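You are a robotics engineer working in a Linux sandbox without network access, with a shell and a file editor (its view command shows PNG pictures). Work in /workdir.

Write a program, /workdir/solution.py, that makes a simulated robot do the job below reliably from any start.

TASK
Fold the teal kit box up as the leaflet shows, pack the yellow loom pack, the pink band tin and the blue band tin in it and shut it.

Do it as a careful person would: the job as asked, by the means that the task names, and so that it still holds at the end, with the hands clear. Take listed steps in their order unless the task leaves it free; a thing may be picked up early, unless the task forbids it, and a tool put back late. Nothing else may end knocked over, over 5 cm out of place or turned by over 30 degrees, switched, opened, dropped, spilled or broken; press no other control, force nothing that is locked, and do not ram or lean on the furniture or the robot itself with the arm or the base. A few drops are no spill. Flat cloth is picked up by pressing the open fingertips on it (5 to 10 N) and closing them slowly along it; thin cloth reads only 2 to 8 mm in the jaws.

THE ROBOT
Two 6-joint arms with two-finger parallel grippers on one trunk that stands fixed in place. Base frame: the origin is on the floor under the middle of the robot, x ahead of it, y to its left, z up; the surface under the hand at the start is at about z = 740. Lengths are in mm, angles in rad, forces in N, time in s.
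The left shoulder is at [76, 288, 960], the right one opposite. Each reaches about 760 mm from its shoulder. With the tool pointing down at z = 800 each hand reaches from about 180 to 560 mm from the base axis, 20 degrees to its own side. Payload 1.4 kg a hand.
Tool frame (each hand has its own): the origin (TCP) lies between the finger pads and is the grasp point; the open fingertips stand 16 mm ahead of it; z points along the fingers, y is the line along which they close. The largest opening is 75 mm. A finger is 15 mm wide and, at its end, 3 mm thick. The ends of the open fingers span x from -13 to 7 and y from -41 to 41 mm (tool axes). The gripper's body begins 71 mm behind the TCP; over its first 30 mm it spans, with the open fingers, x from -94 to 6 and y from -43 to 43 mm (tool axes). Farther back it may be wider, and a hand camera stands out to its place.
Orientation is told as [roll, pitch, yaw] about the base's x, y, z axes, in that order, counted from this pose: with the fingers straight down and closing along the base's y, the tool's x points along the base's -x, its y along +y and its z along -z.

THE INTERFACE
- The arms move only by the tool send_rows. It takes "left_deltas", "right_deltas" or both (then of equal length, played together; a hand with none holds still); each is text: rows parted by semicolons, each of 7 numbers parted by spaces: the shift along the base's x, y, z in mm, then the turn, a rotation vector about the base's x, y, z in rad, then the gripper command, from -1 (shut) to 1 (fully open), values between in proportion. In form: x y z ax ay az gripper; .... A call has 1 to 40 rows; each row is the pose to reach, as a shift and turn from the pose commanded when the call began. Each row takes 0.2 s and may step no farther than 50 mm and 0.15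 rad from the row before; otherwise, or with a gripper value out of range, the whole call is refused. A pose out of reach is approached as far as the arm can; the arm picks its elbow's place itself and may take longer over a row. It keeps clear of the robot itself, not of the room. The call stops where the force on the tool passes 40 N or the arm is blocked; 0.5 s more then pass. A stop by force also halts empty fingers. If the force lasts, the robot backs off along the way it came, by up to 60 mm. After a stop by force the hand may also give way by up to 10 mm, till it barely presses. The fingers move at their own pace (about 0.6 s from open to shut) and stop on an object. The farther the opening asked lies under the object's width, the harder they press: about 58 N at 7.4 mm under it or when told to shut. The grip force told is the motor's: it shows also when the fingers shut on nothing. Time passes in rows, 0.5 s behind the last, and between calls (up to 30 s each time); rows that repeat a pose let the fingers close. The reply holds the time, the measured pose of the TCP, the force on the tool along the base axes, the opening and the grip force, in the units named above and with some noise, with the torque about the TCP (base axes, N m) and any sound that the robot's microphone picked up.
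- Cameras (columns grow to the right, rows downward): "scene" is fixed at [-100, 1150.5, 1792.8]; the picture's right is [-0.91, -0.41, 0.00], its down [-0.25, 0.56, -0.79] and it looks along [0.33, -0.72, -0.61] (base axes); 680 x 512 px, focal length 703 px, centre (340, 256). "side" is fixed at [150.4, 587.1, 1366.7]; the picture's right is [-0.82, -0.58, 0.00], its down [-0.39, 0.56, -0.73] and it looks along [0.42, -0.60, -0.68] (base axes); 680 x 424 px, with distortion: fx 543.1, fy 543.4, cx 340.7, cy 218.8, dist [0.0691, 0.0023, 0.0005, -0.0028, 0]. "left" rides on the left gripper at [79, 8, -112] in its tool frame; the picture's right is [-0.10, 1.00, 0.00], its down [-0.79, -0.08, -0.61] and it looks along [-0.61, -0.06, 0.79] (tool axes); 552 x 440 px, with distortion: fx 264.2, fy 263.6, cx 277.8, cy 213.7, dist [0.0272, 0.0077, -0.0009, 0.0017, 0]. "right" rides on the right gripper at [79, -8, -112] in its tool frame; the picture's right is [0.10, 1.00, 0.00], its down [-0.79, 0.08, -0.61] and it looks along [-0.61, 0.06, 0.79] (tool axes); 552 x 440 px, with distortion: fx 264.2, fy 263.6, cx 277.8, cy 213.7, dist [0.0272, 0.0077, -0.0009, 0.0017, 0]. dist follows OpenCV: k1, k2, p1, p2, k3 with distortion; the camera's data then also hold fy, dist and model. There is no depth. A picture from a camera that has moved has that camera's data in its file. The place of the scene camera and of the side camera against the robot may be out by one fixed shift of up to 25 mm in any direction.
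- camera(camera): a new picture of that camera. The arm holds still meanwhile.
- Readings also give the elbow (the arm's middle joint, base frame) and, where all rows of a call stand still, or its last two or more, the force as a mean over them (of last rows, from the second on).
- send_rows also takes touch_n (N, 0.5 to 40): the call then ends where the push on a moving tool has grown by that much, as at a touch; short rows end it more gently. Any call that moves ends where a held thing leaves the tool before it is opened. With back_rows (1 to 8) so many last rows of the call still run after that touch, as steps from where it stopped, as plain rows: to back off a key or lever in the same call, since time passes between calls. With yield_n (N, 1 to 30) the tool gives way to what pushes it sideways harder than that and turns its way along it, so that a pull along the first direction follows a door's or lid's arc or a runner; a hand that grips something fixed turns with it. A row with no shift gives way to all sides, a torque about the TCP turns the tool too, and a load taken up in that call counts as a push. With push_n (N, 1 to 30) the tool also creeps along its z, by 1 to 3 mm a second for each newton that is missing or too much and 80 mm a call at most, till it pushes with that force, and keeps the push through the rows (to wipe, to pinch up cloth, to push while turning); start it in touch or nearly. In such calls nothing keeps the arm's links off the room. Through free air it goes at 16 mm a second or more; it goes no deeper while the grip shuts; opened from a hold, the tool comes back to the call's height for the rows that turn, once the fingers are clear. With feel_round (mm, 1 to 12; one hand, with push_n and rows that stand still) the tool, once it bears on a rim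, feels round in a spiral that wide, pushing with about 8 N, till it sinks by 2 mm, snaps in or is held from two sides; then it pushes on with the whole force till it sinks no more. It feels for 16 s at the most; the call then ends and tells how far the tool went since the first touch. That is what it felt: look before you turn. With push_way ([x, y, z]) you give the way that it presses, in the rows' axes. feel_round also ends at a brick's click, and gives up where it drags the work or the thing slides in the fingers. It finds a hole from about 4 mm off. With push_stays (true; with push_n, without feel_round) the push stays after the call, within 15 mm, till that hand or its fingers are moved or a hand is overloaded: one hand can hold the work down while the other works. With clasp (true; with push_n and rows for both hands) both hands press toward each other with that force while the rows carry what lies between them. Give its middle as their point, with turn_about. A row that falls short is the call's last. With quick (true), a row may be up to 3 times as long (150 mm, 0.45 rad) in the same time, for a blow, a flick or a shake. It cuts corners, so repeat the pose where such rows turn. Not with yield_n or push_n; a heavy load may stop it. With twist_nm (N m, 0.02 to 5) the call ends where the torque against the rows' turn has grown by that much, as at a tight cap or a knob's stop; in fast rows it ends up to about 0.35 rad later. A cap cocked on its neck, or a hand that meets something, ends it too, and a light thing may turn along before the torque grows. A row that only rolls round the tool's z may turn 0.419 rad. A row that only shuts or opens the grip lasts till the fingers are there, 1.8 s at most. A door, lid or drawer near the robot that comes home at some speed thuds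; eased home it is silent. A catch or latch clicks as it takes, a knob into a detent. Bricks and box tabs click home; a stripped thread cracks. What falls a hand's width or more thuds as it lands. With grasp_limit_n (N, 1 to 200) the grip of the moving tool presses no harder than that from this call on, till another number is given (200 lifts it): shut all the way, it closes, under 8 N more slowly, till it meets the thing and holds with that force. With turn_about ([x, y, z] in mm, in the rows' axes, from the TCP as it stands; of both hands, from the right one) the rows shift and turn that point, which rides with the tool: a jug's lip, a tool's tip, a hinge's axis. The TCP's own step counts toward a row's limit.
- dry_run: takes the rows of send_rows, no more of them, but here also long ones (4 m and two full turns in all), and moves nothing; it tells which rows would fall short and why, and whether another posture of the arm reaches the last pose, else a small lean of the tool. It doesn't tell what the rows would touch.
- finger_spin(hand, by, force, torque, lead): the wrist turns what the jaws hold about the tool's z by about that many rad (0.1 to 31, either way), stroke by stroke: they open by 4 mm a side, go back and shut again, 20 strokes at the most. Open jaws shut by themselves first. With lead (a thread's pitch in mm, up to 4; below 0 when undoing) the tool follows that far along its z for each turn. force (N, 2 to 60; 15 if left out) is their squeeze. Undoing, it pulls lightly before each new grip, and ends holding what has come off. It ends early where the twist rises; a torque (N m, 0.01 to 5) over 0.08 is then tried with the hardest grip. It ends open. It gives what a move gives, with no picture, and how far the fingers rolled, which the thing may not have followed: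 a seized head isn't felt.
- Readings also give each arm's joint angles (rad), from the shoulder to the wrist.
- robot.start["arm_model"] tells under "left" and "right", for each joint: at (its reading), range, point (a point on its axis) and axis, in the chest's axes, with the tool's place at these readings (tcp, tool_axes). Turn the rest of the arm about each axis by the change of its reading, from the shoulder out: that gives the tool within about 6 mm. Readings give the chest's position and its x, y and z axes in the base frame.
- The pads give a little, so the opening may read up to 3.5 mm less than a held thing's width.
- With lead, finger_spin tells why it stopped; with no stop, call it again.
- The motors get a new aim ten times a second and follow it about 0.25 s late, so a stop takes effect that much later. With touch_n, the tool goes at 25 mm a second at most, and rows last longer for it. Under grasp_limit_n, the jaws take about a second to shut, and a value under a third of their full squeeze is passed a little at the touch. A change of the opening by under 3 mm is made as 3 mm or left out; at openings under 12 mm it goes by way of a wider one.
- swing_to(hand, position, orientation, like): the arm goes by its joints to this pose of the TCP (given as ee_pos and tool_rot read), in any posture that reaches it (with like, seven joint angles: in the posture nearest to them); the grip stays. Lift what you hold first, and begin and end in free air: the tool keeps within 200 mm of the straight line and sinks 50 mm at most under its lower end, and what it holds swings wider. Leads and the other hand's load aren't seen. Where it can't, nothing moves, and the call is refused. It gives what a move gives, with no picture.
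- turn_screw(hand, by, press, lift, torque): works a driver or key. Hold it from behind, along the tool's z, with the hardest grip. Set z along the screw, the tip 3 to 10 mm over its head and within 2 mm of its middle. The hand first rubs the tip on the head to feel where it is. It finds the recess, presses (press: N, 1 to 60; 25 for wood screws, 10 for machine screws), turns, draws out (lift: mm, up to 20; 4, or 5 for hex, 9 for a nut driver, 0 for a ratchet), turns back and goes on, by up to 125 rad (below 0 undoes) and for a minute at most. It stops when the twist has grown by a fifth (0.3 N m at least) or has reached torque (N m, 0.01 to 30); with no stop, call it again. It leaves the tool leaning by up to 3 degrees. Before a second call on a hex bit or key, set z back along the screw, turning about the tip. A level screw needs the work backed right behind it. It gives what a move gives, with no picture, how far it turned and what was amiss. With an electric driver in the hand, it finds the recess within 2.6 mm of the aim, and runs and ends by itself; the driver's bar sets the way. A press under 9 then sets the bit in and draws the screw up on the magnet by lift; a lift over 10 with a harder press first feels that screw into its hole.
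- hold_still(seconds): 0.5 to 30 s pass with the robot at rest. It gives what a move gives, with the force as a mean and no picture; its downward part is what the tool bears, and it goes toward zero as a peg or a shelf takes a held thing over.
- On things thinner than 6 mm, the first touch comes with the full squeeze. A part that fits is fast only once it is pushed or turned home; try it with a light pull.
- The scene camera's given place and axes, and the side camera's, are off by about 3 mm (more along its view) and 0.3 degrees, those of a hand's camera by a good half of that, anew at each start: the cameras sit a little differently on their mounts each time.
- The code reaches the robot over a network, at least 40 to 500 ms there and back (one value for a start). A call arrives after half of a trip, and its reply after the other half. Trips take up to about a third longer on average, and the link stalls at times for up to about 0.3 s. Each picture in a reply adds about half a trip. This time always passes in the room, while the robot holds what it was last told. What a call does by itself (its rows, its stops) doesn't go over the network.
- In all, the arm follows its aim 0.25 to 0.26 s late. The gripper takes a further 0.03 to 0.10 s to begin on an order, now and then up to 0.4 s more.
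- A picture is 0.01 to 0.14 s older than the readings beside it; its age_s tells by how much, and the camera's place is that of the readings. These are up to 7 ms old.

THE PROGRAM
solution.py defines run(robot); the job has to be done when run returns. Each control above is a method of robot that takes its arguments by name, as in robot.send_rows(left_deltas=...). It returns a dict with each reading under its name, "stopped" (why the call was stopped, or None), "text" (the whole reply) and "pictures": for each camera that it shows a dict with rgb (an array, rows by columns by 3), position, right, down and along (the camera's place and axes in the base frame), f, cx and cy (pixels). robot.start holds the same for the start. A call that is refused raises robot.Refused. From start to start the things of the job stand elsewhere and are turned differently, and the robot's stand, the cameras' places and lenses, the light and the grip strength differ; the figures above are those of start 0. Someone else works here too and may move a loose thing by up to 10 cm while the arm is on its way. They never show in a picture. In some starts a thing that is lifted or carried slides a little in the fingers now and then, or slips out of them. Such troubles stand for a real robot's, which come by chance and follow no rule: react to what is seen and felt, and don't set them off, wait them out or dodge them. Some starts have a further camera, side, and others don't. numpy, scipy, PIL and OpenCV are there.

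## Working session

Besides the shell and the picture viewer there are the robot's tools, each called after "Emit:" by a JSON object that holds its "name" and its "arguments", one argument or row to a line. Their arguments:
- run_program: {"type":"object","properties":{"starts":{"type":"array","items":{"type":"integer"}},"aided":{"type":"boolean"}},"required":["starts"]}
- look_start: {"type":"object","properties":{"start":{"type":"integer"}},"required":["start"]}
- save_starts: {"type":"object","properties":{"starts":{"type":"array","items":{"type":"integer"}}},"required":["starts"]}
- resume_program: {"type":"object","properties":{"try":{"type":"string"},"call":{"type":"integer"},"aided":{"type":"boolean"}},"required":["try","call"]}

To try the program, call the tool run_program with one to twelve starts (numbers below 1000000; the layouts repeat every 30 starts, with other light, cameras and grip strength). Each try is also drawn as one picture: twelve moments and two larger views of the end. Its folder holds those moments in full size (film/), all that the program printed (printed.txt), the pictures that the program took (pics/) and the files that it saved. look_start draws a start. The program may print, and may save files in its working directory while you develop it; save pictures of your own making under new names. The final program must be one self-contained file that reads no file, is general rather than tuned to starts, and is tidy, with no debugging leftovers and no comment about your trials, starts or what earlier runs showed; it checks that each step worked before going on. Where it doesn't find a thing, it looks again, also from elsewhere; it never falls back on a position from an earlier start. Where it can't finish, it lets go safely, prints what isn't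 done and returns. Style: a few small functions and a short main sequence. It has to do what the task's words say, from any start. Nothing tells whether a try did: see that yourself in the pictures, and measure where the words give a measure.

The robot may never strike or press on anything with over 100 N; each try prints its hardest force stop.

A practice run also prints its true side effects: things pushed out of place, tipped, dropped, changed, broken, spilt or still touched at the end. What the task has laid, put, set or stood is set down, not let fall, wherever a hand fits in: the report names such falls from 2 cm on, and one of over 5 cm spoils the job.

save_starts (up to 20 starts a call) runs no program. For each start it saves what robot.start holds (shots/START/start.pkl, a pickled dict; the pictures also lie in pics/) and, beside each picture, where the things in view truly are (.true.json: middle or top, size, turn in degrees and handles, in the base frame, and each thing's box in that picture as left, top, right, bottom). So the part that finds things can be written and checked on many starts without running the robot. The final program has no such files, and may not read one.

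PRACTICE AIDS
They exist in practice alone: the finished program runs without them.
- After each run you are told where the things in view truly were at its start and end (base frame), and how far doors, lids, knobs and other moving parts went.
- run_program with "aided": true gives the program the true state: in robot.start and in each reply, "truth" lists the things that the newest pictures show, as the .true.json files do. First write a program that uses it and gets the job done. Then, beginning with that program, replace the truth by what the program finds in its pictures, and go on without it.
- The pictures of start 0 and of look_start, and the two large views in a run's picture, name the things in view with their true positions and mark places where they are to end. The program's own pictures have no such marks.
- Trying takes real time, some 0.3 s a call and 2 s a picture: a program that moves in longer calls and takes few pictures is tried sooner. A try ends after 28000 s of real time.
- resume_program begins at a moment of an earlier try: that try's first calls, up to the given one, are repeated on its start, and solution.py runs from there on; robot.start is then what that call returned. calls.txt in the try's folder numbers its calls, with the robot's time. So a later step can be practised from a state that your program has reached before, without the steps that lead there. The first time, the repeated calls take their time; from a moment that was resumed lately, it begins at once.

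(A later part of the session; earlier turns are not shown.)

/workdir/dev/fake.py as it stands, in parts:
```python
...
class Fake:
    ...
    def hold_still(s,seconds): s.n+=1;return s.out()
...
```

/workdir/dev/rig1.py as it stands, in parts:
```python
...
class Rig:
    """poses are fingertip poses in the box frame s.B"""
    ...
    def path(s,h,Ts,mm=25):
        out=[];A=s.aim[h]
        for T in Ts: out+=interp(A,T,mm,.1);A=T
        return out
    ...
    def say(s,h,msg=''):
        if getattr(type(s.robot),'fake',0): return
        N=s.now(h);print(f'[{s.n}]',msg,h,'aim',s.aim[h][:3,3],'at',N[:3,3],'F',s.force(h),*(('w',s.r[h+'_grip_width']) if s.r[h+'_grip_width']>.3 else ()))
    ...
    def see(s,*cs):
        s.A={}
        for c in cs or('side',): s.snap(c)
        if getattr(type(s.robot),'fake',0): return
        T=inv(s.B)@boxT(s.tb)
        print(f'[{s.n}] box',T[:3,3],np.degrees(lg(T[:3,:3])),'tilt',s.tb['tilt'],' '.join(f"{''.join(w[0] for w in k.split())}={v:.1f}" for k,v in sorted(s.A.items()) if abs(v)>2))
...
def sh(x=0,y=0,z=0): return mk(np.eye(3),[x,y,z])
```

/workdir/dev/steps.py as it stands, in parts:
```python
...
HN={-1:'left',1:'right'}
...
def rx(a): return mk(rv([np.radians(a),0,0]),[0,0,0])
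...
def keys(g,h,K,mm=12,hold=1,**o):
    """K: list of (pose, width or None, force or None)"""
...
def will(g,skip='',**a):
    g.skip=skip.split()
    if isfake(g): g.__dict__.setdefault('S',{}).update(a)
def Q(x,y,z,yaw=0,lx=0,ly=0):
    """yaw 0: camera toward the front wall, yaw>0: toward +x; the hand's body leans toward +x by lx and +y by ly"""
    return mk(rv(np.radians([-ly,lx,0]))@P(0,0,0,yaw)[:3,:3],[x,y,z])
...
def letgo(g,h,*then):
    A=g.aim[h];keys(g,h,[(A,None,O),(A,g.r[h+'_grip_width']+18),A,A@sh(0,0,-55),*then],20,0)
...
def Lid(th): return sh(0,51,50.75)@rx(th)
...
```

View /workdir/pics/a.png

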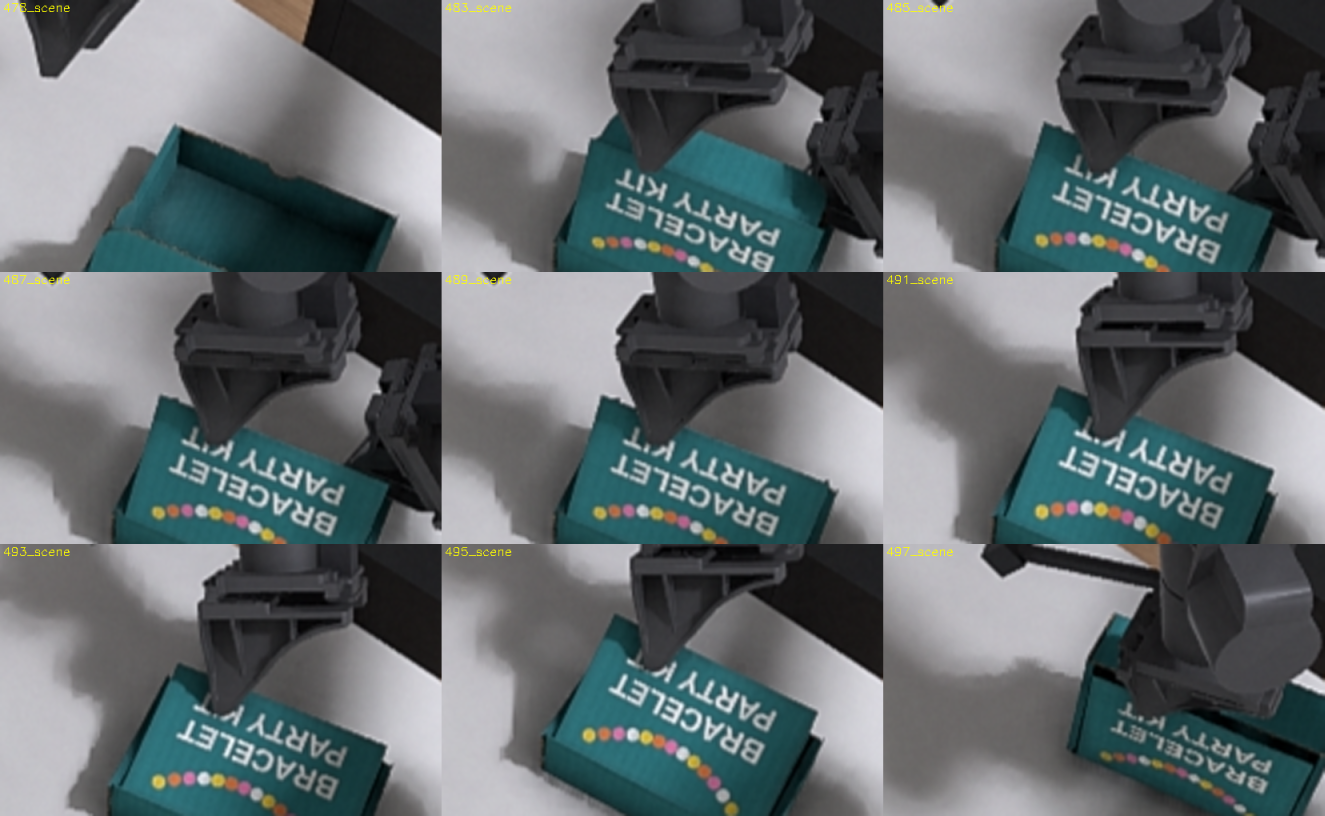

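```bash
cd /workdir; cat >> dev/steps.py <<'EOF'
def shut2(g,s,x=32):
    h=HN[s];will(g,'l tf');R=Q(0,0,0,s*90,s*22,0)
    def t(th,w,lam,r=75): return (sh(*(Lid(th)@[s*x,1,r,1])[:3])@rx(lam)@sh(0,-w/2)@R,w)
    keys(g,h,[t(74,48,15),t(76,54,12)],6);g.say(h);g.see('scene')
    keys(g,h,[t(84,54,12)],6);g.say(h);g.see('scene')
    keys(g,h,[(t(90,54,12)[0],None,[0,0,-3])],6);g.say(h);g.see('scene')
    keys(g,h,[(t(90,54,12)[0],None,[0,0,-10])],6);g.say(h);g.see('scene')
    keys(g,h,[(t(90,54,12)[0],None,O),sh(0,0,20)@g.aim[h],sh(s*100,0,90)@g.aim[h]],12);g.see('scene')
    g.robot.hold_still(seconds=5);g.n+=1;g.see('scene')
EOF
cat > solution.py <<'EOF'
import sys;sys.path.insert(0,'/workdir/dev')
from steps import *
def run(robot):
    g=Rig(robot,(64,413));h='left';r='right'
    shut2(g,1)
EOF
python3 dev/fake.py 19 64 413
```

```text
   @414 r/fw/f1:-0
ok 425 calls 10 s
```

Emit:
{"name": "resume_program", "arguments": {
  "try": "064_start19",
  "call": 413,
  "aided": true
}}

```text
start 19: the program ran to its end; ended at 729 s after 12 calls; force stops 0; side effects: none; picture: runs/065_start19/film.png
truly, at the start (base frame, mm): teal kit box middle [334.0, 22.0, 741.0], turned -115.0 degrees; yellow loom pack middle [396.0, -427.0, 758.0], turned 152.0 degrees; teal kit box inside top [338.0, 20.0, 742.0], turned -115.0 degrees; pink band tin middle [467.0, -295.0, 757.0], turned 152.0 degrees; blue band tin middle [431.0, -361.0, 757.0], turned 152.0 degrees; teal kit box front wall middle [266.0, 53.0, 741.0], turned to 0.0 degrees (shut 90.0, open 0.0); teal kit box right front ear middle [223.0, -43.0, 741.0], turned to -0.0 degrees (shut 90.0, open 0.0); teal kit box right outer wall middle [288.0, -79.0, 741.0], turned to -0.0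 degrees (shut 90.0, open 0.0); teal kit box right wall top middle [277.0, -104.0, 741.0], turned to -0.0 degrees (shut 90.0, open 0.0); teal kit box right inner wall middle [265.0, -128.0, 741.0], turned to -0.0 degrees (shut 90.0, open 0.0); teal kit box right back ear middle [358.0, -105.0, 741.0], turned to 0.0 degrees (shut 90.0, open 0.0); teal kit box back wall middle [403.0, -10.0, 741.0], turned to -0.0 degrees (shut 90.0, open 0.0); teal kit box left front ear middle [311.0, 149.0, 741.0], turned to -0.0 degrees (shut 90.0, open 0.0); teal kit box left outer wall middle [381.0, 123.0, 741.0], turned to -0.0 degrees (shut 90.0, open 0.0); party goods board middle [431.0, -361.0, 744.0], turned 152.0 degrees; teal kit box left wall top middle [392.0, 148.0, 741.0], turned to -0.0 degrees (shut 90.0, open 0.0)
truly, at the end (base frame, mm): teal kit box middle [371.0, 70.0, 741.0], turned -78.0 degrees; yellow loom pack middle [398.0, -427.0, 758.0], turned 152.0 degrees; teal kit box inside top [375.0, 71.0, 742.0], turned -78.0 degrees; pink band tin middle [465.0, -304.0, 757.0], turned 144.0 degrees; blue band tin middle [463.0, -349.0, 757.0], turned 153.0 degrees; teal kit box right wall top middle [389.0, -12.0, 791.0], turned to 88.0 degrees (shut 90.0, open 0.0); teal kit box right lid wing middle [383.0, -5.0, 791.0], turned to 95.5 degrees (shut 90.0, open 0.0); teal kit box right outer wall middle [390.0, -14.0, 766.0], turned to 89.5 degrees (shut 90.0, open 0.0); teal kit box right inner wall middle [389.0, -9.0, 767.0], turned to 91.1 degrees (shut 90.0, open 0.0); teal kit box tuck flap middle [326.0, 60.0, 803.0], turned to 102.4 degrees (shut 90.0, open 0.0); teal kit box lid middle [374.0, 71.0, 808.0], turned to 69.2 degrees (shut 90.0, open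 0.0); teal kit box left wall top middle [354.0, 152.0, 791.0], turned to 91.2 degrees (shut 90.0, open 0.0); teal kit box left lid wing middle [350.0, 144.0, 791.0], turned to 91.5 degrees (shut 90.0, open 0.0); teal kit box front wall middle [321.0, 59.0, 766.0], turned to 89.3 degrees (shut 90.0, open 0.0); teal kit box left outer wall middle [353.0, 154.0, 766.0], turned to 89.5 degrees (shut 90.0, open 0.0); teal kit box back wall middle [421.0, 81.0, 766.0], turned to 91.2 degrees (shut 90.0, open 0.0)
truly, parts that move: teal kit box front wall turns from 90 (shut) to 0 (open) degrees: 0 at the start, 0 to 90 on the way, 89.3 at the end; teal kit box right front ear turns from 90 (shut) to 0 (open) degrees: -0 at the start, -0 to -0 on the way, -0 at the end; teal kit box right outer wall turns from 90 (shut) to 0 (open) degrees: -0 at the start, -0 to 89.5 on the way, 89.5 at the end; teal kit box right wall top turns from 90 (shut) to 0 (open) degrees: -0 at the start, -0 to 88 on the way, 88 at the end; teal kit box right inner wall turns from 90 (shut) to 0 (open) degrees: -0 at the start, -0 to 91.1 on the way, 91.1 at the end; teal kit box right back ear turns from 90 (shut) to 0 (open) degrees: 0 at the start, 0 to 0 on the way, 0 at the end; teal kit box back wall turns from 90 (shut) to 0 (open) degrees: -0 at the start, -0 to 91.5 on the way, 91.2 at the end; teal kit box left front ear turns from 90 (shut) to 0 (open) degrees: -0 at the start, -0 to -0 on the way, -0 at the end
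[414]  right aim [ 32.  -47.9  64.3] at [ 30.5 -46.7  65.7] F [-0.1 -0.2 -0.4] w 54.3
[415] box [ 1.  -0.3  1. ] [ 0.  0. -1.] tilt 0 bw=91.5 fw=89.7 liw=87.9 llw=91.5 lwt=91.2 l=73.8 riw=91.1 rlw=95.5 row=89.5 rwt=88.0 tf=101.6
[416]  right aim [ 32.  -49.9  54. ] at [ 29.7 -49.4  55.2] F [-0.3  0.  -0.4] w 54.3
[417] box [2.2 0.4 1. ] [ 0.  0. -1.] tilt 0 bw=91.5 fw=89.7 liw=87.9 llw=91.5 lwt=91.2 l=82.6 riw=91.1 rlw=95.5 row=89.5 rwt=88.0 tf=96.9
[418]  right aim [ 32.  -50.4  46.1] at [ 30.6 -52.6  43.2] F [-0.  -0.2 -1.7] w 54.3
[419] box [ 2.6 -1.7  1. ] [ 0.  0. -2.] tilt 0 bw=91.5 fw=89.2 liw=87.9 llw=91.5 lwt=91.2 l=91.1 riw=91.1 rlw=95.5 row=89.5 rwt=88.0 tf=97.0
[420]  right aim [ 32.  -50.4  46.1] at [ 30.8 -53.9  41.2] F [-0.1 -0.2 -8. ] w 54.3
[421] box [ 2.6 -1.7  1. ] [ 0.  0. -2.] tilt 0 bw=91.5 fw=89.2 liw=87.9 llw=91.5 lwt=91.2 l=91.2 riw=91.1 rlw=95.5 row=89.5 rwt=88.0 tf=97.1
[423] box [ 8.9 -5.5  1. ] [ 0.  0. -3.] tilt 0 fw=89.3 liw=87.9 llw=91.5 low=89.5 lwt=91.2 l=69.2 riw=91.1 rlw=95.5 row=89.5 rwt=88.0 tf=102.4
[425] box [ 8.9 -5.5  1. ] [ 0.  0. -3.] tilt 0 fw=89.3 liw=87.9 llw=91.5 low=89.5 lwt=91.2 l=69.2 riw=91.1 rlw=95.5 row=89.5 rwt=88.0 tf=102.4
```

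```bash
cd /workdir; cat >> dev/steps.py <<'EOF'
def shut1(g,s,x=32):
    h=HN[s];will(g,'l tf');R=Q(0,0,0,s*90,s*22,0)
    def v(th,ph,r=25):
        a=(180-ph)/2;w=2*r*np.sin(np.radians(a))+3*np.cos(np.radians(a));return (Lid(th)@sh(s*x,0,99.6)@rx(-a)@sh(0,0,-r*np.cos(np.radians(a)))@R,w)
    keys(g,h,[v(28,108)],8,2);g.say(h);g.see('scene')
    letgo(g,HN[-s],Q(-s*200,-30,130,-s*60,-s*20,-10));g.see('scene')
    keys(g,h,[v(38,110),v(48,112),v(58,112)],10);g.say(h);g.see('scene')
    keys(g,h,[v(66,112),v(74,105)],8);g.say(h);g.see('scene')
EOF
cat > solution.py <<'EOF'
import sys;sys.path.insert(0,'/workdir/dev')
from steps import *
def run(robot):
    g=Rig(robot,(64,403));h='left';r='right'
    shut1(g,1);shut2(g,1)
EOF
python3 dev/fake.py 19 64 403
```

```text
   @406 l/fw/f1:-1 l/fw/f-1:-1 l/lfe/f1:4 l/lfe/f-1:4 l/lwt/f1:1 l/lwt/f-1:2 l/liw/f1:1 l/liw/f-1:2
   @410 r/fw/f1:-0
   @412 r/fw/f1:-0
ok 423 calls 21 s
```

Emit:
{"name": "resume_program", "arguments": {
  "try": "064_start19",
  "call": 403,
  "aided": true
}}

```text
start 19: the program ran to its end; ended at 727 s after 20 calls; force stops 0; side effects: none; picture: runs/066_start19/film.png
truly, at the start (base frame, mm): teal kit box middle [334.0, 22.0, 741.0], turned -115.0 degrees; yellow loom pack middle [396.0, -427.0, 758.0], turned 152.0 degrees; teal kit box inside top [338.0, 20.0, 742.0], turned -115.0 degrees; pink band tin middle [467.0, -295.0, 757.0], turned 152.0 degrees; blue band tin middle [431.0, -361.0, 757.0], turned 152.0 degrees; teal kit box front wall middle [266.0, 53.0, 741.0], turned to 0.0 degrees (shut 90.0, open 0.0); teal kit box right front ear middle [223.0, -43.0, 741.0], turned to -0.0 degrees (shut 90.0, open 0.0); teal kit box right outer wall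 middle [288.0, -79.0, 741.0], turned to -0.0 degrees (shut 90.0, open 0.0); teal kit box right wall top middle [277.0, -104.0, 741.0], turned to -0.0 degrees (shut 90.0, open 0.0); teal kit box right inner wall middle [265.0, -128.0, 741.0], turned to -0.0 degrees (shut 90.0, open 0.0); teal kit box right back ear middle [358.0, -105.0, 741.0], turned to 0.0 degrees (shut 90.0, open 0.0); teal kit box back wall middle [403.0, -10.0, 741.0], turned to -0.0 degrees (shut 90.0, open 0.0); teal kit box left front ear middle [311.0, 149.0, 741.0], turned to -0.0 degrees (shut 90.0, open 0.0); teal kit box left outer wall middle [381.0, 123.0, 741.0], turned to -0.0 degrees (shut 90.0, open 0.0); party goods board middle [431.0, -361.0, 744.0], turned 152.0 degrees; teal kit box left wall top middle [392.0, 148.0, 741.0], turned to -0.0 degrees (shut 90.0, open 0.0)
truly, at the end (base frame, mm): teal kit box middle [376.0, 34.0, 741.0], turned -75.0 degrees; yellow loom pack middle [398.0, -427.0, 758.0], turned 152.0 degrees; teal kit box inside top [380.0, 35.0, 742.0], turned -75.0 degrees; pink band tin middle [465.0, -304.0, 757.0], turned 144.0 degrees; blue band tin middle [463.0, -349.0, 757.0], turned 153.0 degrees; teal kit box right lid wing middle [394.0, -40.0, 808.0], turned to 95.5 degrees (shut 90.0, open 0.0); teal kit box tuck flap middle [328.0, 20.0, 844.0], turned to 58.8 degrees (shut 90.0, open 0.0); teal kit box right wall top middle [398.0, -47.0, 791.0], turned to 88.0 degrees (shut 90.0, open 0.0); teal kit box right inner wall middle [397.0, -44.0, 767.0], turned to 91.1 degrees (shut 90.0, open 0.0); teal kit box right outer wall middle [398.0, -49.0, 766.0], turned to 89.5 degrees (shut 90.0, open 0.0); teal kit box lid middle [386.0, 36.0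, 822.0], turned to 51.0 degrees (shut 90.0, open 0.0); teal kit box front wall middle [327.0, 20.0, 766.0], turned to 90.8 degrees (shut 90.0, open 0.0); teal kit box back wall middle [424.0, 47.0, 766.0], turned to 91.2 degrees (shut 90.0, open 0.0); teal kit box left lid wing middle [353.0, 107.0, 808.0], turned to 91.5 degrees (shut 90.0, open 0.0); teal kit box left wall top middle [354.0, 114.0, 791.0], turned to 91.2 degrees (shut 90.0, open 0.0); teal kit box left outer wall middle [353.0, 117.0, 766.0], turned to 89.5 degrees (shut 90.0, open 0.0)
truly, parts that move: teal kit box front wall turns from 90 (shut) to 0 (open) degrees: 0 at the start, 0 to 91.6 on the way, 90.8 at the end; teal kit box right front ear turns from 90 (shut) to 0 (open) degrees: -0 at the start, -0 to -0 on the way, -0 at the end; teal kit box right outer wall turns from 90 (shut) to 0 (open) degrees: -0 at the start, -0 to 89.5 on the way, 89.5 at the end; teal kit box right wall top turns from 90 (shut) to 0 (open) degrees: -0 at the start, -0 to 88 on the way, 88 at the end; teal kit box right inner wall turns from 90 (shut) to 0 (open) degrees: -0 at the start, -0 to 91.1 on the way, 91.1 at the end; teal kit box right back ear turns from 90 (shut) to 0 (open) degrees: 0 at the start, 0 to 0 on the way, 0 at the end; teal kit box back wall turns from 90 (shut) to 0 (open) degrees: -0 at the start, -0 to 91.6 on the way, 91.2 at the end; teal kit box left front ear turns from 90 (shut) to 0 (open) degrees: -0 at the start, -0 to -0 on the way, -0 at the end
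[404]  right aim [ 32.    1.4 118.7] at [ 32.3   2.9 123.6] F [-0.4 -0.4 -1.4] w 32.4
[405] box [-0.9  4.4  1. ] [0. 0. 1.] tilt 0 bw=90.6 fw=89.9 lbe=89.4 liw=87.9 llw=91.5 low=89.5 lwt=91.2 l=24.8 rlw=95.5 rwt=88.0 tf=93.4
[407] box [0.3 5.1 1. ] [ 0.  0. -4.] tilt 0 bw=90.7 fw=89.7 liw=87.9 llw=91.5 lwt=91.2 l=28.3 riw=91.1 rlw=95.5 row=89.5 rwt=88.0 tf=94.9
[408]  right aim [ 32.  -25.   84.6] at [ 30.1 -26.6  85.4] F [-0.2  0.5 -1. ] w 28.8
[409] box [ 4.1 11.3  1. ] [ 0.  0. -3.] tilt 0 bw=91.5 fw=89.7 liw=87.9 llw=91.5 lwt=91.2 l=62.0 riw=91.1 rlw=95.5 row=89.5 rwt=88.0 tf=96.2
[410]  right aim [ 32.  -32.9  62.3] at [ 28.7 -34.1  65.4] F [-1.7  3.4 -3.6] w 31.8
[411] box [ 4.3 12.3  1. ] [ 0.  0. -3.] tilt 0 bw=91.5 fw=89.8 liw=87.9 llw=91.5 lwt=91.2 l=74.7 riw=91.1 rlw=95.5 row=89.5 rwt=88.0 tf=89.1
[412]  right aim [ 32.  -47.9  64.3] at [ 30.5 -47.2  65.2] F [ 0.1 -0.2 -0.2] w 53.7
[413] box [5.2 7.9 1. ] [ 0.  0. -4.] tilt 0 bw=91.5 fw=89.8 liw=87.9 llw=91.5 lwt=91.2 l=75.6 riw=91.1 rlw=95.5 row=89.5 rwt=88.0 tf=70.3
[414]  right aim [ 32.  -49.9  54. ] at [ 29.4 -49.5  56.1] F [-0.2  0.2 -0.8] w 53.7
[415] box [6.5 8.6 1. ] [ 0.  0. -4.] tilt 0 bw=91.5 fw=89.8 liw=87.9 llw=91.5 lwt=91.2 l=82.4 riw=91.1 rlw=95.5 row=89.5 rwt=88.0 tf=70.3
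[416]  right aim [ 32.  -50.4  46.1] at [ 30.8 -50.4  48.5] F [-0.6  0.6 -4.3] w 53.7
[417] box [6.5 8.6 1. ] [ 0.  0. -4.] tilt 0 bw=91.5 fw=91.5 liw=87.9 llw=91.5 lwt=91.2 l=86.8 riw=91.1 rlw=95.5 row=89.5 rwt=88.0 tf=57.7
[418]  right aim [ 32.  -50.4  46.1] at [ 31.5 -52.9  45.7] F [ -1.    0.8 -10.4] w 53.7
[419] box [6.5 8.6 1. ] [ 0.  0. -4.] tilt 0 bw=91.6 fw=91.6 liw=87.9 llw=91.5 lwt=91.2 l=87.2 riw=91.1 rlw=95.5 row=89.5 rwt=88.0 tf=50.0
[421] box [ 45. -10.   1.] [0. 0. 0.] tilt 0 bw=91.2 fw=90.8 llw=91.5 low=89.5 lwt=91.2 l=51.0 riw=91.1 rlw=95.5 row=89.5 rwt=88.0 tf=58.8
[423] box [ 45. -10.   1.] [0. 0. 0.] tilt 0 bw=91.2 fw=90.8 llw=91.5 low=89.5 lwt=91.2 l=51.0 riw=91.1 rlw=95.5 row=89.5 rwt=88.0 tf=58.8
```

```bash
cd /workdir; cat >> dev/steps.py <<'EOF'
def shut1(g,s,x=32):
    h=HN[s];will(g,'l tf');R=Q(0,0,0,s*90,s*22,0)
    def v(th,ph,r=27,r2=None):
        a=(180-ph)/2;w=2*r*np.sin(np.radians(a))+3*np.cos(np.radians(a));return (Lid(th)@sh(s*x,0,99.6)@rx(-a)@sh(0,0,-(r2 or r)*np.cos(np.radians(a)))@R,w)
    keys(g,h,[v(22,88,r2=32),v(26,100,r2=32),v(28,128,r2=30)],8,2);g.say(h);g.see('scene')
    letgo(g,HN[-s],Q(-s*200,-30,130,-s*60,-s*20,-10));g.see('scene')
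    keys(g,h,[v(38,128),v(48,128),v(58,128)],10);g.say(h);g.see('scene')
    keys(g,h,[v(66,125),v(71,120)],8);g.say(h);g.see('scene')
def shut2(g,s,x=32):
    h=HN[s];will(g,'l tf');R=Q(0,0,0,s*90,s*22,0)
    def t(th,w,lam,r=73): return (sh(*(Lid(th)@[s*x,1,r,1])[:3])@rx(lam)@sh(0,-w/2)@R,w)
    keys(g,h,[t(73,48,15),t(76,54,12)],6);g.say(h);g.see('scene')
    keys(g,h,[t(84,54,12)],6);g.say(h);g.see('scene')
    keys(g,h,[(t(90,54,12)[0],None,[0,0,-3])],6);g.say(h);g.see('scene')
    keys(g,h,[(t(90,54,12)[0],None,[0,0,-10])],6);g.say(h);g.see('scene')
    keys(g,h,[(t(90,54,12)[0],None,O),t(80,54,12),t(60,54,12),sh(0,0,40)@t(60,54,12)[0],sh(s*100,0,60)@t(60,54,12)[0]],12);g.see('scene')
    g.robot.hold_still(seconds=5);g.n+=1;g.see('scene')
EOF
python3 dev/fake.py 19 64 403
```

```text
Traceback (most recent call last):
  File "/workdir/dev/fake.py", line 41, in <module>
    runpy.run_path('/workdir/solution.py')['run'](r);print('ok',r.n,'calls',round(r.t),'s')
    ~~~~~~~~~~~~~~~~~~~~~~~~~~~~~~~~~~~~~~~~~~~~~^^^
  File "/workdir/solution.py", line 5, in run
    shut1(g,1);shut2(g,1)
    ~~~~~^^^^^
  File "/workdir/dev/steps.py", line 195, in shut1
    keys(g,h,[v(22,88,r2=32),v(26,100,r2=32),v(28,128,r2=30)],8,2);g.say(h);g.see('scene')
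    ~~~~^^^^^^^^^^^^^^^^^^^^^^^^^^^^^^^^^^^^^^^^^^^^^^^^^^^^^^^^^^
  File "/workdir/dev/steps.py", line 26, in keys
    return g.play({h:Ts+[Ts[-1]]*hold},grips={h:W},forces={h:F},**o)
           ~~~~~~^^^^^^^^^^^^^^^^^^^^^^^^^^^^^^^^^^^^^^^^^^^^^^^^^^^
  File "/workdir/dev/rig1.py", line 53, in play
    if e>1 or m.min()<.01: raise RuntimeError(f'{h} unreachable {T[:3,3]} {np.degrees(q)} {e}')
                           ^^^^^^^^^^^^^^^^^^^^^^^^^^^^^^^^^^^^^^^^^^^^^^^^^^^^^^^^^^^^^^^^^^^^
RuntimeError: right unreachable [ 32.   7. 126.] [ 40.8  68.   24.   94.2  62.3 -62.1] 16.52956992868325
```

Emit:
{"name": "resume_program", "arguments": {
  "try": "064_start19",
  "call": 403,
  "aided": true
}}

```text
start 19: the program crashed; ended at 699 s after 0 calls; force stops 0; side effects: kit box front is still touched; kit box flap is still touched; picture: runs/067_start19/film.png
truly, at the start (base frame, mm): teal kit box middle [334.0, 22.0, 741.0], turned -115.0 degrees; yellow loom pack middle [396.0, -427.0, 758.0], turned 152.0 degrees; teal kit box inside top [338.0, 20.0, 742.0], turned -115.0 degrees; pink band tin middle [467.0, -295.0, 757.0], turned 152.0 degrees; blue band tin middle [431.0, -361.0, 757.0], turned 152.0 degrees; teal kit box front wall middle [266.0, 53.0, 741.0], turned to 0.0 degrees (shut 90.0, open 0.0); teal kit box right front ear middle [223.0, -43.0, 741.0], turned to -0.0 degrees (shut 90.0, open 0.0); teal kit box right outer wall middle [288.0, -79.0, 741.0], turned to -0.0 degrees (shut 90.0, open 0.0); teal kit box right wall top middle [277.0, -104.0, 741.0], turned to -0.0 degrees (shut 90.0, open 0.0); teal kit box right inner wall middle [265.0, -128.0, 741.0], turned to -0.0 degrees (shut 90.0, open 0.0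); teal kit box right back ear middle [358.0, -105.0, 741.0], turned to 0.0 degrees (shut 90.0, open 0.0); teal kit box back wall middle [403.0, -10.0, 741.0], turned to -0.0 degrees (shut 90.0, open 0.0); teal kit box left front ear middle [311.0, 149.0, 741.0], turned to -0.0 degrees (shut 90.0, open 0.0); teal kit box left outer wall middle [381.0, 123.0, 741.0], turned to -0.0 degrees (shut 90.0, open 0.0); party goods board middle [431.0, -361.0, 744.0], turned 152.0 degrees; teal kit box left wall top middle [392.0, 148.0, 741.0], turned to -0.0 degrees (shut 90.0, open 0.0)
truly, at the end (base frame, mm): teal kit box middle [378.0, 82.0, 741.0], turned -74.0 degrees; yellow loom pack middle [398.0, -427.0, 758.0], turned 152.0 degrees; pink band tin middle [465.0, -304.0, 757.0], turned 144.0 degrees; blue band tin middle [463.0, -349.0, 757.0], turned 153.0 degrees; teal kit box left front ear middle [326.0, 154.0, 764.0], turned to 89.4 degrees (shut 90.0, open 0.0); teal kit box tuck flap middle [378.0, 81.0, 880.0], turned to 88.3 degrees (shut 90.0, open 0.0); teal kit box left wall top middle [354.0, 162.0, 791.0], turned to 91.2 degrees (shut 90.0, open 0.0); teal kit box left inner wall middle [355.0, 159.0, 767.0], turned to 87.9 degrees (shut 90.0, open 0.0); teal kit box left outer wall middle [353.0, 164.0, 766.0], turned to 89.5 degrees (shut 90.0, open 0.0); teal kit box front wall middle [329.0, 67.0, 766.0], turned to 90.0 degrees (shut 90.0, open 0.0); teal kit box right lid wing middle [416.0, 14.0, 835.0], turned to 95.5 degrees (shut 90.0, open 0.0); teal kit box lid middle [412.0, 92.0, 839.0], turned to 16.3 degrees (shut 90.0, open 0.0); teal kit box left lid wing middle [373.0, 160.0, 835.0], turned to 91.5 degrees (shut 90.0, open 0.0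); teal kit box back wall middle [426.0, 96.0, 766.0], turned to 90.7 degrees (shut 90.0, open 0.0); teal kit box right wall top middle [401.0, 1.0, 791.0], turned to 88.0 degrees (shut 90.0, open 0.0); teal kit box right inner wall middle [400.0, 4.0, 767.0], turned to 91.1 degrees (shut 90.0, open 0.0)
truly, parts that move: teal kit box front wall turns from 90 (shut) to 0 (open) degrees: 0 at the start, 0 to 90 on the way, 90 at the end; teal kit box right front ear turns from 90 (shut) to 0 (open) degrees: -0 at the start, -0 to -0 on the way, -0 at the end; teal kit box right outer wall turns from 90 (shut) to 0 (open) degrees: -0 at the start, -0 to -0 on the way, -0 at the end; teal kit box right wall top turns from 90 (shut) to 0 (open) degrees: -0 at the start, -0 to 88 on the way, 88 at the end; teal kit box right inner wall turns from 90 (shut) to 0 (open) degrees: -0 at the start, -0 to 91.1 on the way, 91.1 at the end; teal kit box right back ear turns from 90 (shut) to 0 (open) degrees: 0 at the start, 0 to 0 on the way, 0 at the end; teal kit box back wall turns from 90 (shut) to 0 (open) degrees: -0 at the start, -0 to 90.7 on the way, 90.7 at the end; teal kit box left front ear turns from 90 (shut) to 0 (open) degrees: -0 at the start, -0 to 89.4 on the way, 89.4 at the end
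Traceback (most recent call last):
  File "solution.py", line 5, in run
    shut1(g,1);shut2(g,1)
    ~~~~~^^^^^
  File "/workdir/dev/steps.py", line 195, in shut1
    keys(g,h,[v(22,88,r2=32),v(26,100,r2=32),v(28,128,r2=30)],8,2);g.say(h);g.see('scene')
    ~~~~^^^^^^^^^^^^^^^^^^^^^^^^^^^^^^^^^^^^^^^^^^^^^^^^^^^^^^^^^^
  File "/workdir/dev/steps.py", line 26, in keys
    return g.play({h:Ts+[Ts[-1]]*hold},grips={h:W},forces={h:F},**o)
           ~~~~~~^^^^^^^^^^^^^^^^^^^^^^^^^^^^^^^^^^^^^^^^^^^^^^^^^^^
  File "/workdir/dev/rig1.py", line 53, in play
    if e>1 or m.min()<.01: raise RuntimeError(f'{h} unreachable {T[:3,3]} {np.degrees(q)} {e}')
                           ^^^^^^^^^^^^^^^^^^^^^^^^^^^^^^^^^^^^^^^^^^^^^^^^^^^^^^^^^^^^^^^^^^^^
RuntimeError: right unreachable [ 32.   7. 126.] [ 40.8  68.   24.   94.2  62.3 -62.1] 16.529569928683415
```

```bash
cd /workdir; cat >> dev/steps.py <<'EOF'
def shut1(g,s,x=32):
    h=HN[s];will(g,'l tf');R=Q(0,0,0,s*90,s*22,0)
    def v(th,ph,r=25,r2=None,lam=18):
        a=(180-ph)/2;w=2*r*np.sin(np.radians(a))+3*np.cos(np.radians(a));T=Lid(th)@sh(s*x,0,99.6)@rx(-a)@sh(0,0,-(r2 or r)*np.cos(np.radians(a)));return (T@rx(max(0,lam-th+a))@R,w)
    keys(g,h,[v(32,130,r2=27)],8,2);g.say(h);g.see('scene')
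    letgo(g,HN[-s],Q(-s*200,-30,130,-s*60,-s*20,-10));g.see('scene')
    keys(g,h,[v(40,130),v(48,130),v(58,130)],10);g.say(h);g.see('scene')
    keys(g,h,[v(66,125),v(71,120)],8);g.say(h);g.see('scene')
EOF
sed -i 's/(64,403)/(64,405)/' solution.py; python3 dev/fake.py 19 64 405
```

```text
   @408 l/fw/f1:-1 l/fw/f-1:-1 l/lfe/f1:4 l/lfe/f-1:4 l/lwt/f1:1 l/lwt/f-1:2 l/liw/f1:1 l/liw/f-1:2 l/llw/f1:-1
   @414 r/fw/f1:2
ok 425 calls 21 s
```

Emit:
{"name": "resume_program", "arguments": {
  "try": "064_start19",
  "call": 405,
  "aided": true
}}

```text
start 19: the program ran to its end; ended at 730 s after 20 calls; force stops 0; side effects: none; picture: runs/068_start19/film.png
truly, at the start (base frame, mm): teal kit box middle [334.0, 22.0, 741.0], turned -115.0 degrees; yellow loom pack middle [396.0, -427.0, 758.0], turned 152.0 degrees; teal kit box inside top [338.0, 20.0, 742.0], turned -115.0 degrees; pink band tin middle [467.0, -295.0, 757.0], turned 152.0 degrees; blue band tin middle [431.0, -361.0, 757.0], turned 152.0 degrees; teal kit box front wall middle [266.0, 53.0, 741.0], turned to 0.0 degrees (shut 90.0, open 0.0); teal kit box right front ear middle [223.0, -43.0, 741.0], turned to -0.0 degrees (shut 90.0, open 0.0); teal kit box right outer wall middle [288.0, -79.0, 741.0], turned to -0.0 degrees (shut 90.0, open 0.0); teal kit box right wall top middle [277.0, -104.0, 741.0], turned to -0.0 degrees (shut 90.0, open 0.0); teal kit box right inner wall middle [265.0, -128.0, 741.0], turned to -0.0 degrees (shut 90.0, open 0.0); teal kit box right back ear middle [358.0, -105.0, 741.0], turned to 0.0 degrees (shut 90.0, open 0.0); teal kit box back wall middle [403.0, -10.0, 741.0], turned to -0.0 degrees (shut 90.0, open 0.0);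 teal kit box left front ear middle [311.0, 149.0, 741.0], turned to -0.0 degrees (shut 90.0, open 0.0); teal kit box left outer wall middle [381.0, 123.0, 741.0], turned to -0.0 degrees (shut 90.0, open 0.0); party goods board middle [431.0, -361.0, 744.0], turned 152.0 degrees; teal kit box left wall top middle [392.0, 148.0, 741.0], turned to -0.0 degrees (shut 90.0, open 0.0)
truly, at the end (base frame, mm): teal kit box middle [379.0, 76.0, 741.0], turned -76.0 degrees; yellow loom pack middle [398.0, -427.0, 758.0], turned 152.0 degrees; pink band tin middle [465.0, -304.0, 757.0], turned 144.0 degrees; blue band tin middle [463.0, -349.0, 757.0], turned 153.0 degrees; teal kit box right wall top middle [399.0, -5.0, 791.0], turned to 88.0 degrees (shut 90.0, open 0.0); teal kit box right lid wing middle [396.0, 2.0, 771.0], turned to 95.5 degrees (shut 90.0, open 0.0); teal kit box right outer wall middle [399.0, -7.0, 766.0], turned to 89.5 degrees (shut 90.0, open 0.0); teal kit box right inner wall middle [398.0, -2.0, 767.0], turned to 91.1 degrees (shut 90.0, open 0.0); teal kit box left wall top middle [359.0, 157.0, 791.0], turned to 91.2 degrees (shut 90.0, open 0.0); teal kit box lid middle [379.0, 76.0, 789.0], turned to 91.2 degrees (shut 90.0, open 0.0); teal kit box front wall middle [329.0, 64.0, 766.0], turned to 89.3 degrees (shut 90.0, open 0.0); teal kit box tuck flap middle [331.0, 64.0, 765.0], turned to 88.2 degrees (shut 90.0, open 0.0); teal kit box left outer wall middle [358.0, 160.0, 766.0], turned to 89.5 degrees (shut 90.0, open 0.0); teal kit box left lid wing middle [359.0, 152.0, 771.0], turned to 88.8 degrees (shut 90.0, open 0.0); teal kit box left inner wall middle [359.0, 155.0, 767.0], turned to 87.9 degrees (shut 90.0, open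 0.0); teal kit box back wall middle [428.0, 88.0, 766.0], turned to 91.1 degrees (shut 90.0, open 0.0)
truly, parts that move: teal kit box front wall turns from 90 (shut) to 0 (open) degrees: 0 at the start, 0 to 90 on the way, 89.3 at the end; teal kit box right front ear turns from 90 (shut) to 0 (open) degrees: -0 at the start, -0 to -0 on the way, -0 at the end; teal kit box right outer wall turns from 90 (shut) to 0 (open) degrees: -0 at the start, -0 to 89.5 on the way, 89.5 at the end; teal kit box right wall top turns from 90 (shut) to 0 (open) degrees: -0 at the start, -0 to 88 on the way, 88 at the end; teal kit box right inner wall turns from 90 (shut) to 0 (open) degrees: -0 at the start, -0 to 91.1 on the way, 91.1 at the end; teal kit box right back ear turns from 90 (shut) to 0 (open) degrees: 0 at the start, 0 to 0 on the way, 0 at the end; teal kit box back wall turns from 90 (shut) to 0 (open) degrees: -0 at the start, -0 to 91.5 on the way, 91.1 at the end; teal kit box left front ear turns from 90 (shut) to 0 (open) degrees: -0 at the start, -0 to 89.4 on the way, 89.4 at the end
[406]  right aim [ 32.    1.2 110.9] at [ 29.3   0.6 116.1] F [-0.4  1.  -2.1] w 22.2
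[407] box [-0.9  4.4  1. ] [0. 0. 1.] tilt 0 fw=90.0 lfe=89.4 liw=87.9 llw=91.5 low=89.5 lwt=91.2 l=33.2 riw=91.1 rlw=95.5 row=89.5 rwt=88.0 tf=126.4
[409] box [-0.6  5.3  1. ] [0. 0. 0.] tilt 0 bw=90.7 fw=90.0 liw=87.9 llw=84.2 low=89.4 lwt=91.2 l=33.3 riw=91.1 rlw=95.5 row=89.5 rwt=88.0 tf=126.2
[410]  right aim [ 32.  -21.1  84.5] at [ 27.5 -21.9  85.1] F [-0.2  0.4 -0.9] w 22.5
[411] box [-0.6  9.5  1. ] [0. 0. 1.] tilt 0 bw=91.1 fw=90.0 lfe=89.4 liw=87.9 llw=87.9 lwt=91.2 l=62.7 riw=91.1 rlw=95.5 row=89.5 rwt=88.0 tf=117.8
[412]  right aim [ 32.  -29.   66.8] at [ 28.5 -28.5  69.5] F [-0.9  1.9 -2.2] w 26.1
[413] box [-0.1 11.4  1. ] [0. 0. 1.] tilt 0 bw=91.5 fw=90.0 lfe=89.4 liw=87.9 llw=88.2 lwt=91.2 l=72.0 riw=91.1 rlw=95.5 row=89.5 rwt=88.0 tf=106.6
[414]  right aim [ 32.  -46.   63.8] at [ 31.7 -44.7  64.9] F [-0.6 -0.1 -0.4] w 53.7
[415] box [1.8 6.8 1. ] [0. 0. 0.] tilt 0 bw=91.4 fw=89.9 lfe=89.4 liw=87.9 llw=88.3 lwt=91.2 l=75.8 riw=91.1 rlw=95.5 row=89.5 rwt=88.0 tf=100.6
[416]  right aim [ 32.  -47.9  53.8] at [ 30.5 -47.   55.6] F [-0.4 -0.2 -0.8] w 53.7
[417] box [2.1 7.7 1. ] [0. 0. 0.] tilt 0 bw=91.4 fw=89.8 lfe=89.4 liw=87.9 llw=88.5 lwt=91.2 l=82.5 riw=91.1 rlw=95.5 row=89.5 rwt=88.0 tf=96.3
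[418]  right aim [ 32.  -48.4  46.1] at [ 31.4 -51.5  43.4] F [-0.3  0.1 -2.2] w 53.7
[419] box [3.5 5.3 1. ] [ 0.  0. -1.] tilt 0 bw=91.3 fw=89.2 lfe=89.4 liw=87.9 llw=88.8 lwt=91.2 l=91.1 riw=91.1 rlw=95.5 row=89.5 rwt=88.0 tf=88.4
[420]  right aim [ 32.  -48.4  46.1] at [ 32.3 -53.   41.6] F [-0.4  0.3 -8.6] w 53.7
[421] box [3.5 5.3 1. ] [ 0.  0. -1.] tilt 0 bw=91.3 fw=89.2 lfe=89.4 liw=87.9 llw=88.8 lwt=91.2 l=91.2 riw=91.1 rlw=95.5 row=89.5 rwt=88.0 tf=88.3
[423] box [5.2 3.8 1. ] [ 0.  0. -1.] tilt 0 fw=89.3 lfe=89.4 liw=87.9 llw=88.8 low=89.5 lwt=91.2 l=91.2 riw=91.1 rlw=95.5 row=89.5 rwt=88.0 tf=88.2
[425] box [5.2 3.8 1. ] [ 0.  0. -1.] tilt 0 fw=89.3 lfe=89.4 liw=87.9 llw=88.8 low=89.5 lwt=91.2 l=91.2 riw=91.1 rlw=95.5 row=89.5 rwt=88.0 tf=88.2
```

```bash
cd /workdir; grep -n "^def " dev/steps_old.py | tr '\n' ' ' | cut -c1-1500; echo; for r in 027 028 029 030 041; do echo "== $r"; cat runs/${r}_*/solution.py | tail -n +3 | cut -c1-260; done
```

```text
3:def ry(a): return mk(rv([0,np.radians(a),0]),[0,0,0]) 4:def park(s): return P(s*230,-20,170,s*30,10,s*15) 5:def lean(s,x,y,z,pitch=38,yaw=85): return P(x,y,z,s*yaw,pitch,0) 6:def grip(w): return w/37.5-1 7:def setup(g): 11:def both(g,fn,mm=25,hold=1,F=None,**o): 15:def low(T,w=0): return -min((T[:3,:3]@[x,y,0])[2] for x in(-5,6) for y in(-3-w/2,3+w/2)) 16:def touch(g,h,z=1.5): 19:def drag(g,B): 31:def hold(g,s,x,y,**k): 34:def unhold(g,s): 36:def edge(g,h,p,n,w=75): 48:def rx(a): return mk(rv([np.radians(a),0,0]),[0,0,0]) 49:def back(g,s=-1,pitch=10,top=170,psi=55): 60:def front(g,s=-1): 69:def ear(g,s,t): 76:def rz(a): return mk(rv([0,0,np.radians(a)]),[0,0,0]) 77:def keys(g,h,K,mm=12,hold=1,**o): 88:def Wb(th): return sh(0,51,.75)@rx(th) 89:def Wf(th): return sh(0,-51,.75)@rx(-th) 90:def Eb(s,th,ph): return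 Wb(th)@sh(s*83.3)@ry(-s*ph) 91:def Ef(s,th,ph): return Wf(th)@sh(s*83.3)@ry(-s*ph) 93:def lift_edge(g,h,s,x,y,L,w=55,pitch=8,f=3.5,top=80,N=2): 104:def lift_edge(g,h,name,s,x,y,L,w=55,pitch=8,f=3.2): 117:def hold(g,s,x,y,pitch=45,yaw=80,f=12,roll=0): 120:def unhold(g,s): 122:def front(g,s=-1): 127:def ear(g,s,t): 133:def front(g,s=-1,w=36): 139:def ear(g,s,t,th=90): 146:def front(g,s=-1,w=36): 156:def stroke(g,h,p,n,f=3.0): 162:def flap(g,s,y=22,w=55,pitch=15): 174:def roll(g,s,w=40,pitch=25): 183:def flap(g,s,y=22,w=55,pitch=15): 195:def chain(a,b,r): 197:def roll(g,s,w=40,pitch=25): 209:def roll(g,s,w=44,pitch=25): 223:def raise_side(g,s,pitch=25): 232:def roll(g,s,w

== 027
def run(robot):
    g=Rig(robot,(23,74));h='left';fake=getattr(type(robot),'fake',0)
    keys(g,h,[(P(-110,60,90,0,10),55,O)],30,0)
    p,z=lift_edge(g,h,'left back ear',-1,129.8,70,46.5)
    G=P(-81,76,z+18,0,8,0)
    keys(g,h,[p(-42,z+20),(sh(-4)@G,6),(G,0),G,G],8);g.say(h,'pinch');g.see(h)
    unhold(g,1);g.see('scene')
    Gl=inv(Wb(0))@G
    keys(g,h,[Wb(t)@Gl for t in(10,20,30,40)],8);g.say(h,'up');g.see('scene',h)
== 028
def run(robot):
    g=Rig(robot,(27,108));h='left';fake=getattr(type(robot),'fake',0)
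    G=P(-81,76,19.6,0,8,0);Gl=inv(Wb(0))@G
    keys(g,h,[Wb(t)@Gl for t in(30,20)],8)
    hold(g,1,30,-80,pitch=45);g.see('scene')
    tilt=lambda a:sh(0,-51,.75)@rx(a)@sh(0,51,-.75)
    keys(g,h,[tilt(a)@Wb(20-a*.35)@Gl for a in(10,20,30,40,50)],10);g.say(h,'tilt');g.see('scene',h)
    keys(g,h,[tilt(a)@Wb(20-a*.35)@Gl for a in(40,30,22)],10)
    unhold(g,1)
    keys(g,h,[tilt(a)@Wb(t)@Gl for a,t in((12,25),(0,35),(0,48))],10);g.say(h,'up');g.see('scene',h)
    r='right';Gr=inv(Wb(90))@P(103,51,28,90,45,0)
    keys(g,r,[(Wb(55)@Gr@sh(0,0,-70),30)],30);g.see(r)
    keys(g,r,[Wb(50)@Gr@sh(0,0,-20),Wb(48)@Gr],12);g.see(r)
    keys(g,r,[(Wb(48)@Gr,0)],hold=3);g.say(r,'pinch');g.see(r,'scene')
== 029
def run(robot):
    g=Rig(robot,(28,130));h='left';r='right';fake=getattr(type(robot),'fake',0)
    Gr=inv(Wb(90))@P(103,51,28,90,45,0)
    q=lambda x,z:Wb(48)@P(x-27.5,27,z,0,8,0)
    keys(g,h,[(q(-53.5,19),55),q(-85,19),q(-105,12),q(-115,4),q(-117,0)],10);g.see(h)
    keys(g,h,[q(-117,15),q(-125,50)],12);g.see(h)
    keys(g,h,[(lean(-1,-190,20,100,35,70),0)],30,0)
    keys(g,r,[sh(0,(t-48)/87*65)@Wb(t)@Gr for t in range(55,136,10)],12);g.say(r);g.see('scene')
    g.rebase(g.B@sh(0,65));g.see(h)
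    c=lambda x,y,z:lean(-1,x,y,z,40,70)
    keys(g,h,[c(-60,30,70),c(-50,27,38),(c(-50,27,28),None,[0,0,-1])],12);g.see(h)
    keys(g,r,[(Wb(135)@Gr,20),Wb(135)@Gr@sh(0,0,-60)],12,0);g.see(r)
    keys(g,h,[c(-50,21,16),(c(-50,19,5),None,[0,0,-4])],5);g.say(h);g.see(r,'scene')
    keys(g,h,[(c(-50,22,17),None,O),c(-50,34,28),c(-50,48,32),c(-60,62,32)],6);g.see(r,'scene')
    keys(g,h,[c(-100,70,70),c(-180,60,110)],20);g.see(h,'scene')
== 030
def run(robot):
    g=Rig(robot,(29,138));h='left';r='right';fake=getattr(type(robot),'fake',0)
    Gr=inv(Wb(90))@P(103,51,28,90,45,0)
    keys(g,r,[(Wb(141)@Gr,None,[0,0,-2])],12);g.see('scene')
    keys(g,r,[sh(0,(t-141)/61*55)@rz((141-t)/61*7)@Wb(t)@Gr for t in range(130,79,-10)],12)
    keys(g,r,[(g.aim[r],25,O),g.aim[r]@sh(0,0,-70)],12,0);g.see('scene');g.rebase(g.B@sh(0,-55)@rz(7) if fake else None);print(g.B[:3,3],g.tb['yaw'])
    keys(g,r,[lean(1,150,-10,100,45,70)],30,0)
    hold(g,1,62,22,roll=12,yaw=75)
    front(g);ear(g,-1,-1);ear(g,-1,1)
== 041
def run(robot):
    g=Rig(robot,(29,142));h='left';r='right';fake=getattr(type(robot),'fake',0)
    keys(g,r,[lean(1,190,0,110,45,70)],30,0)
    hold(g,1,155,0,roll=0,yaw=70,f=20);g.see(r)
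    c=lambda x,y,z:lean(-1,x,y,z,40,70)
    for y,z,f in((20,24,3),(16,18,6),(13,14,10),(12,12,16),(11,10,22)):
        keys(g,h,[(c(-50,y,z),None,[0,0,-f])],5);g.say(h);g.see(r)
    keys(g,h,[(c(-50,16,18),None,[0,0,-3]),(c(-50,22,24),None,O),c(-50,34,32),c(-50,48,36),c(-60,64,36)],6);g.see(r,'scene')
    keys(g,h,[c(-100,70,70),c(-180,60,110)],20);g.see(h,'scene')
```

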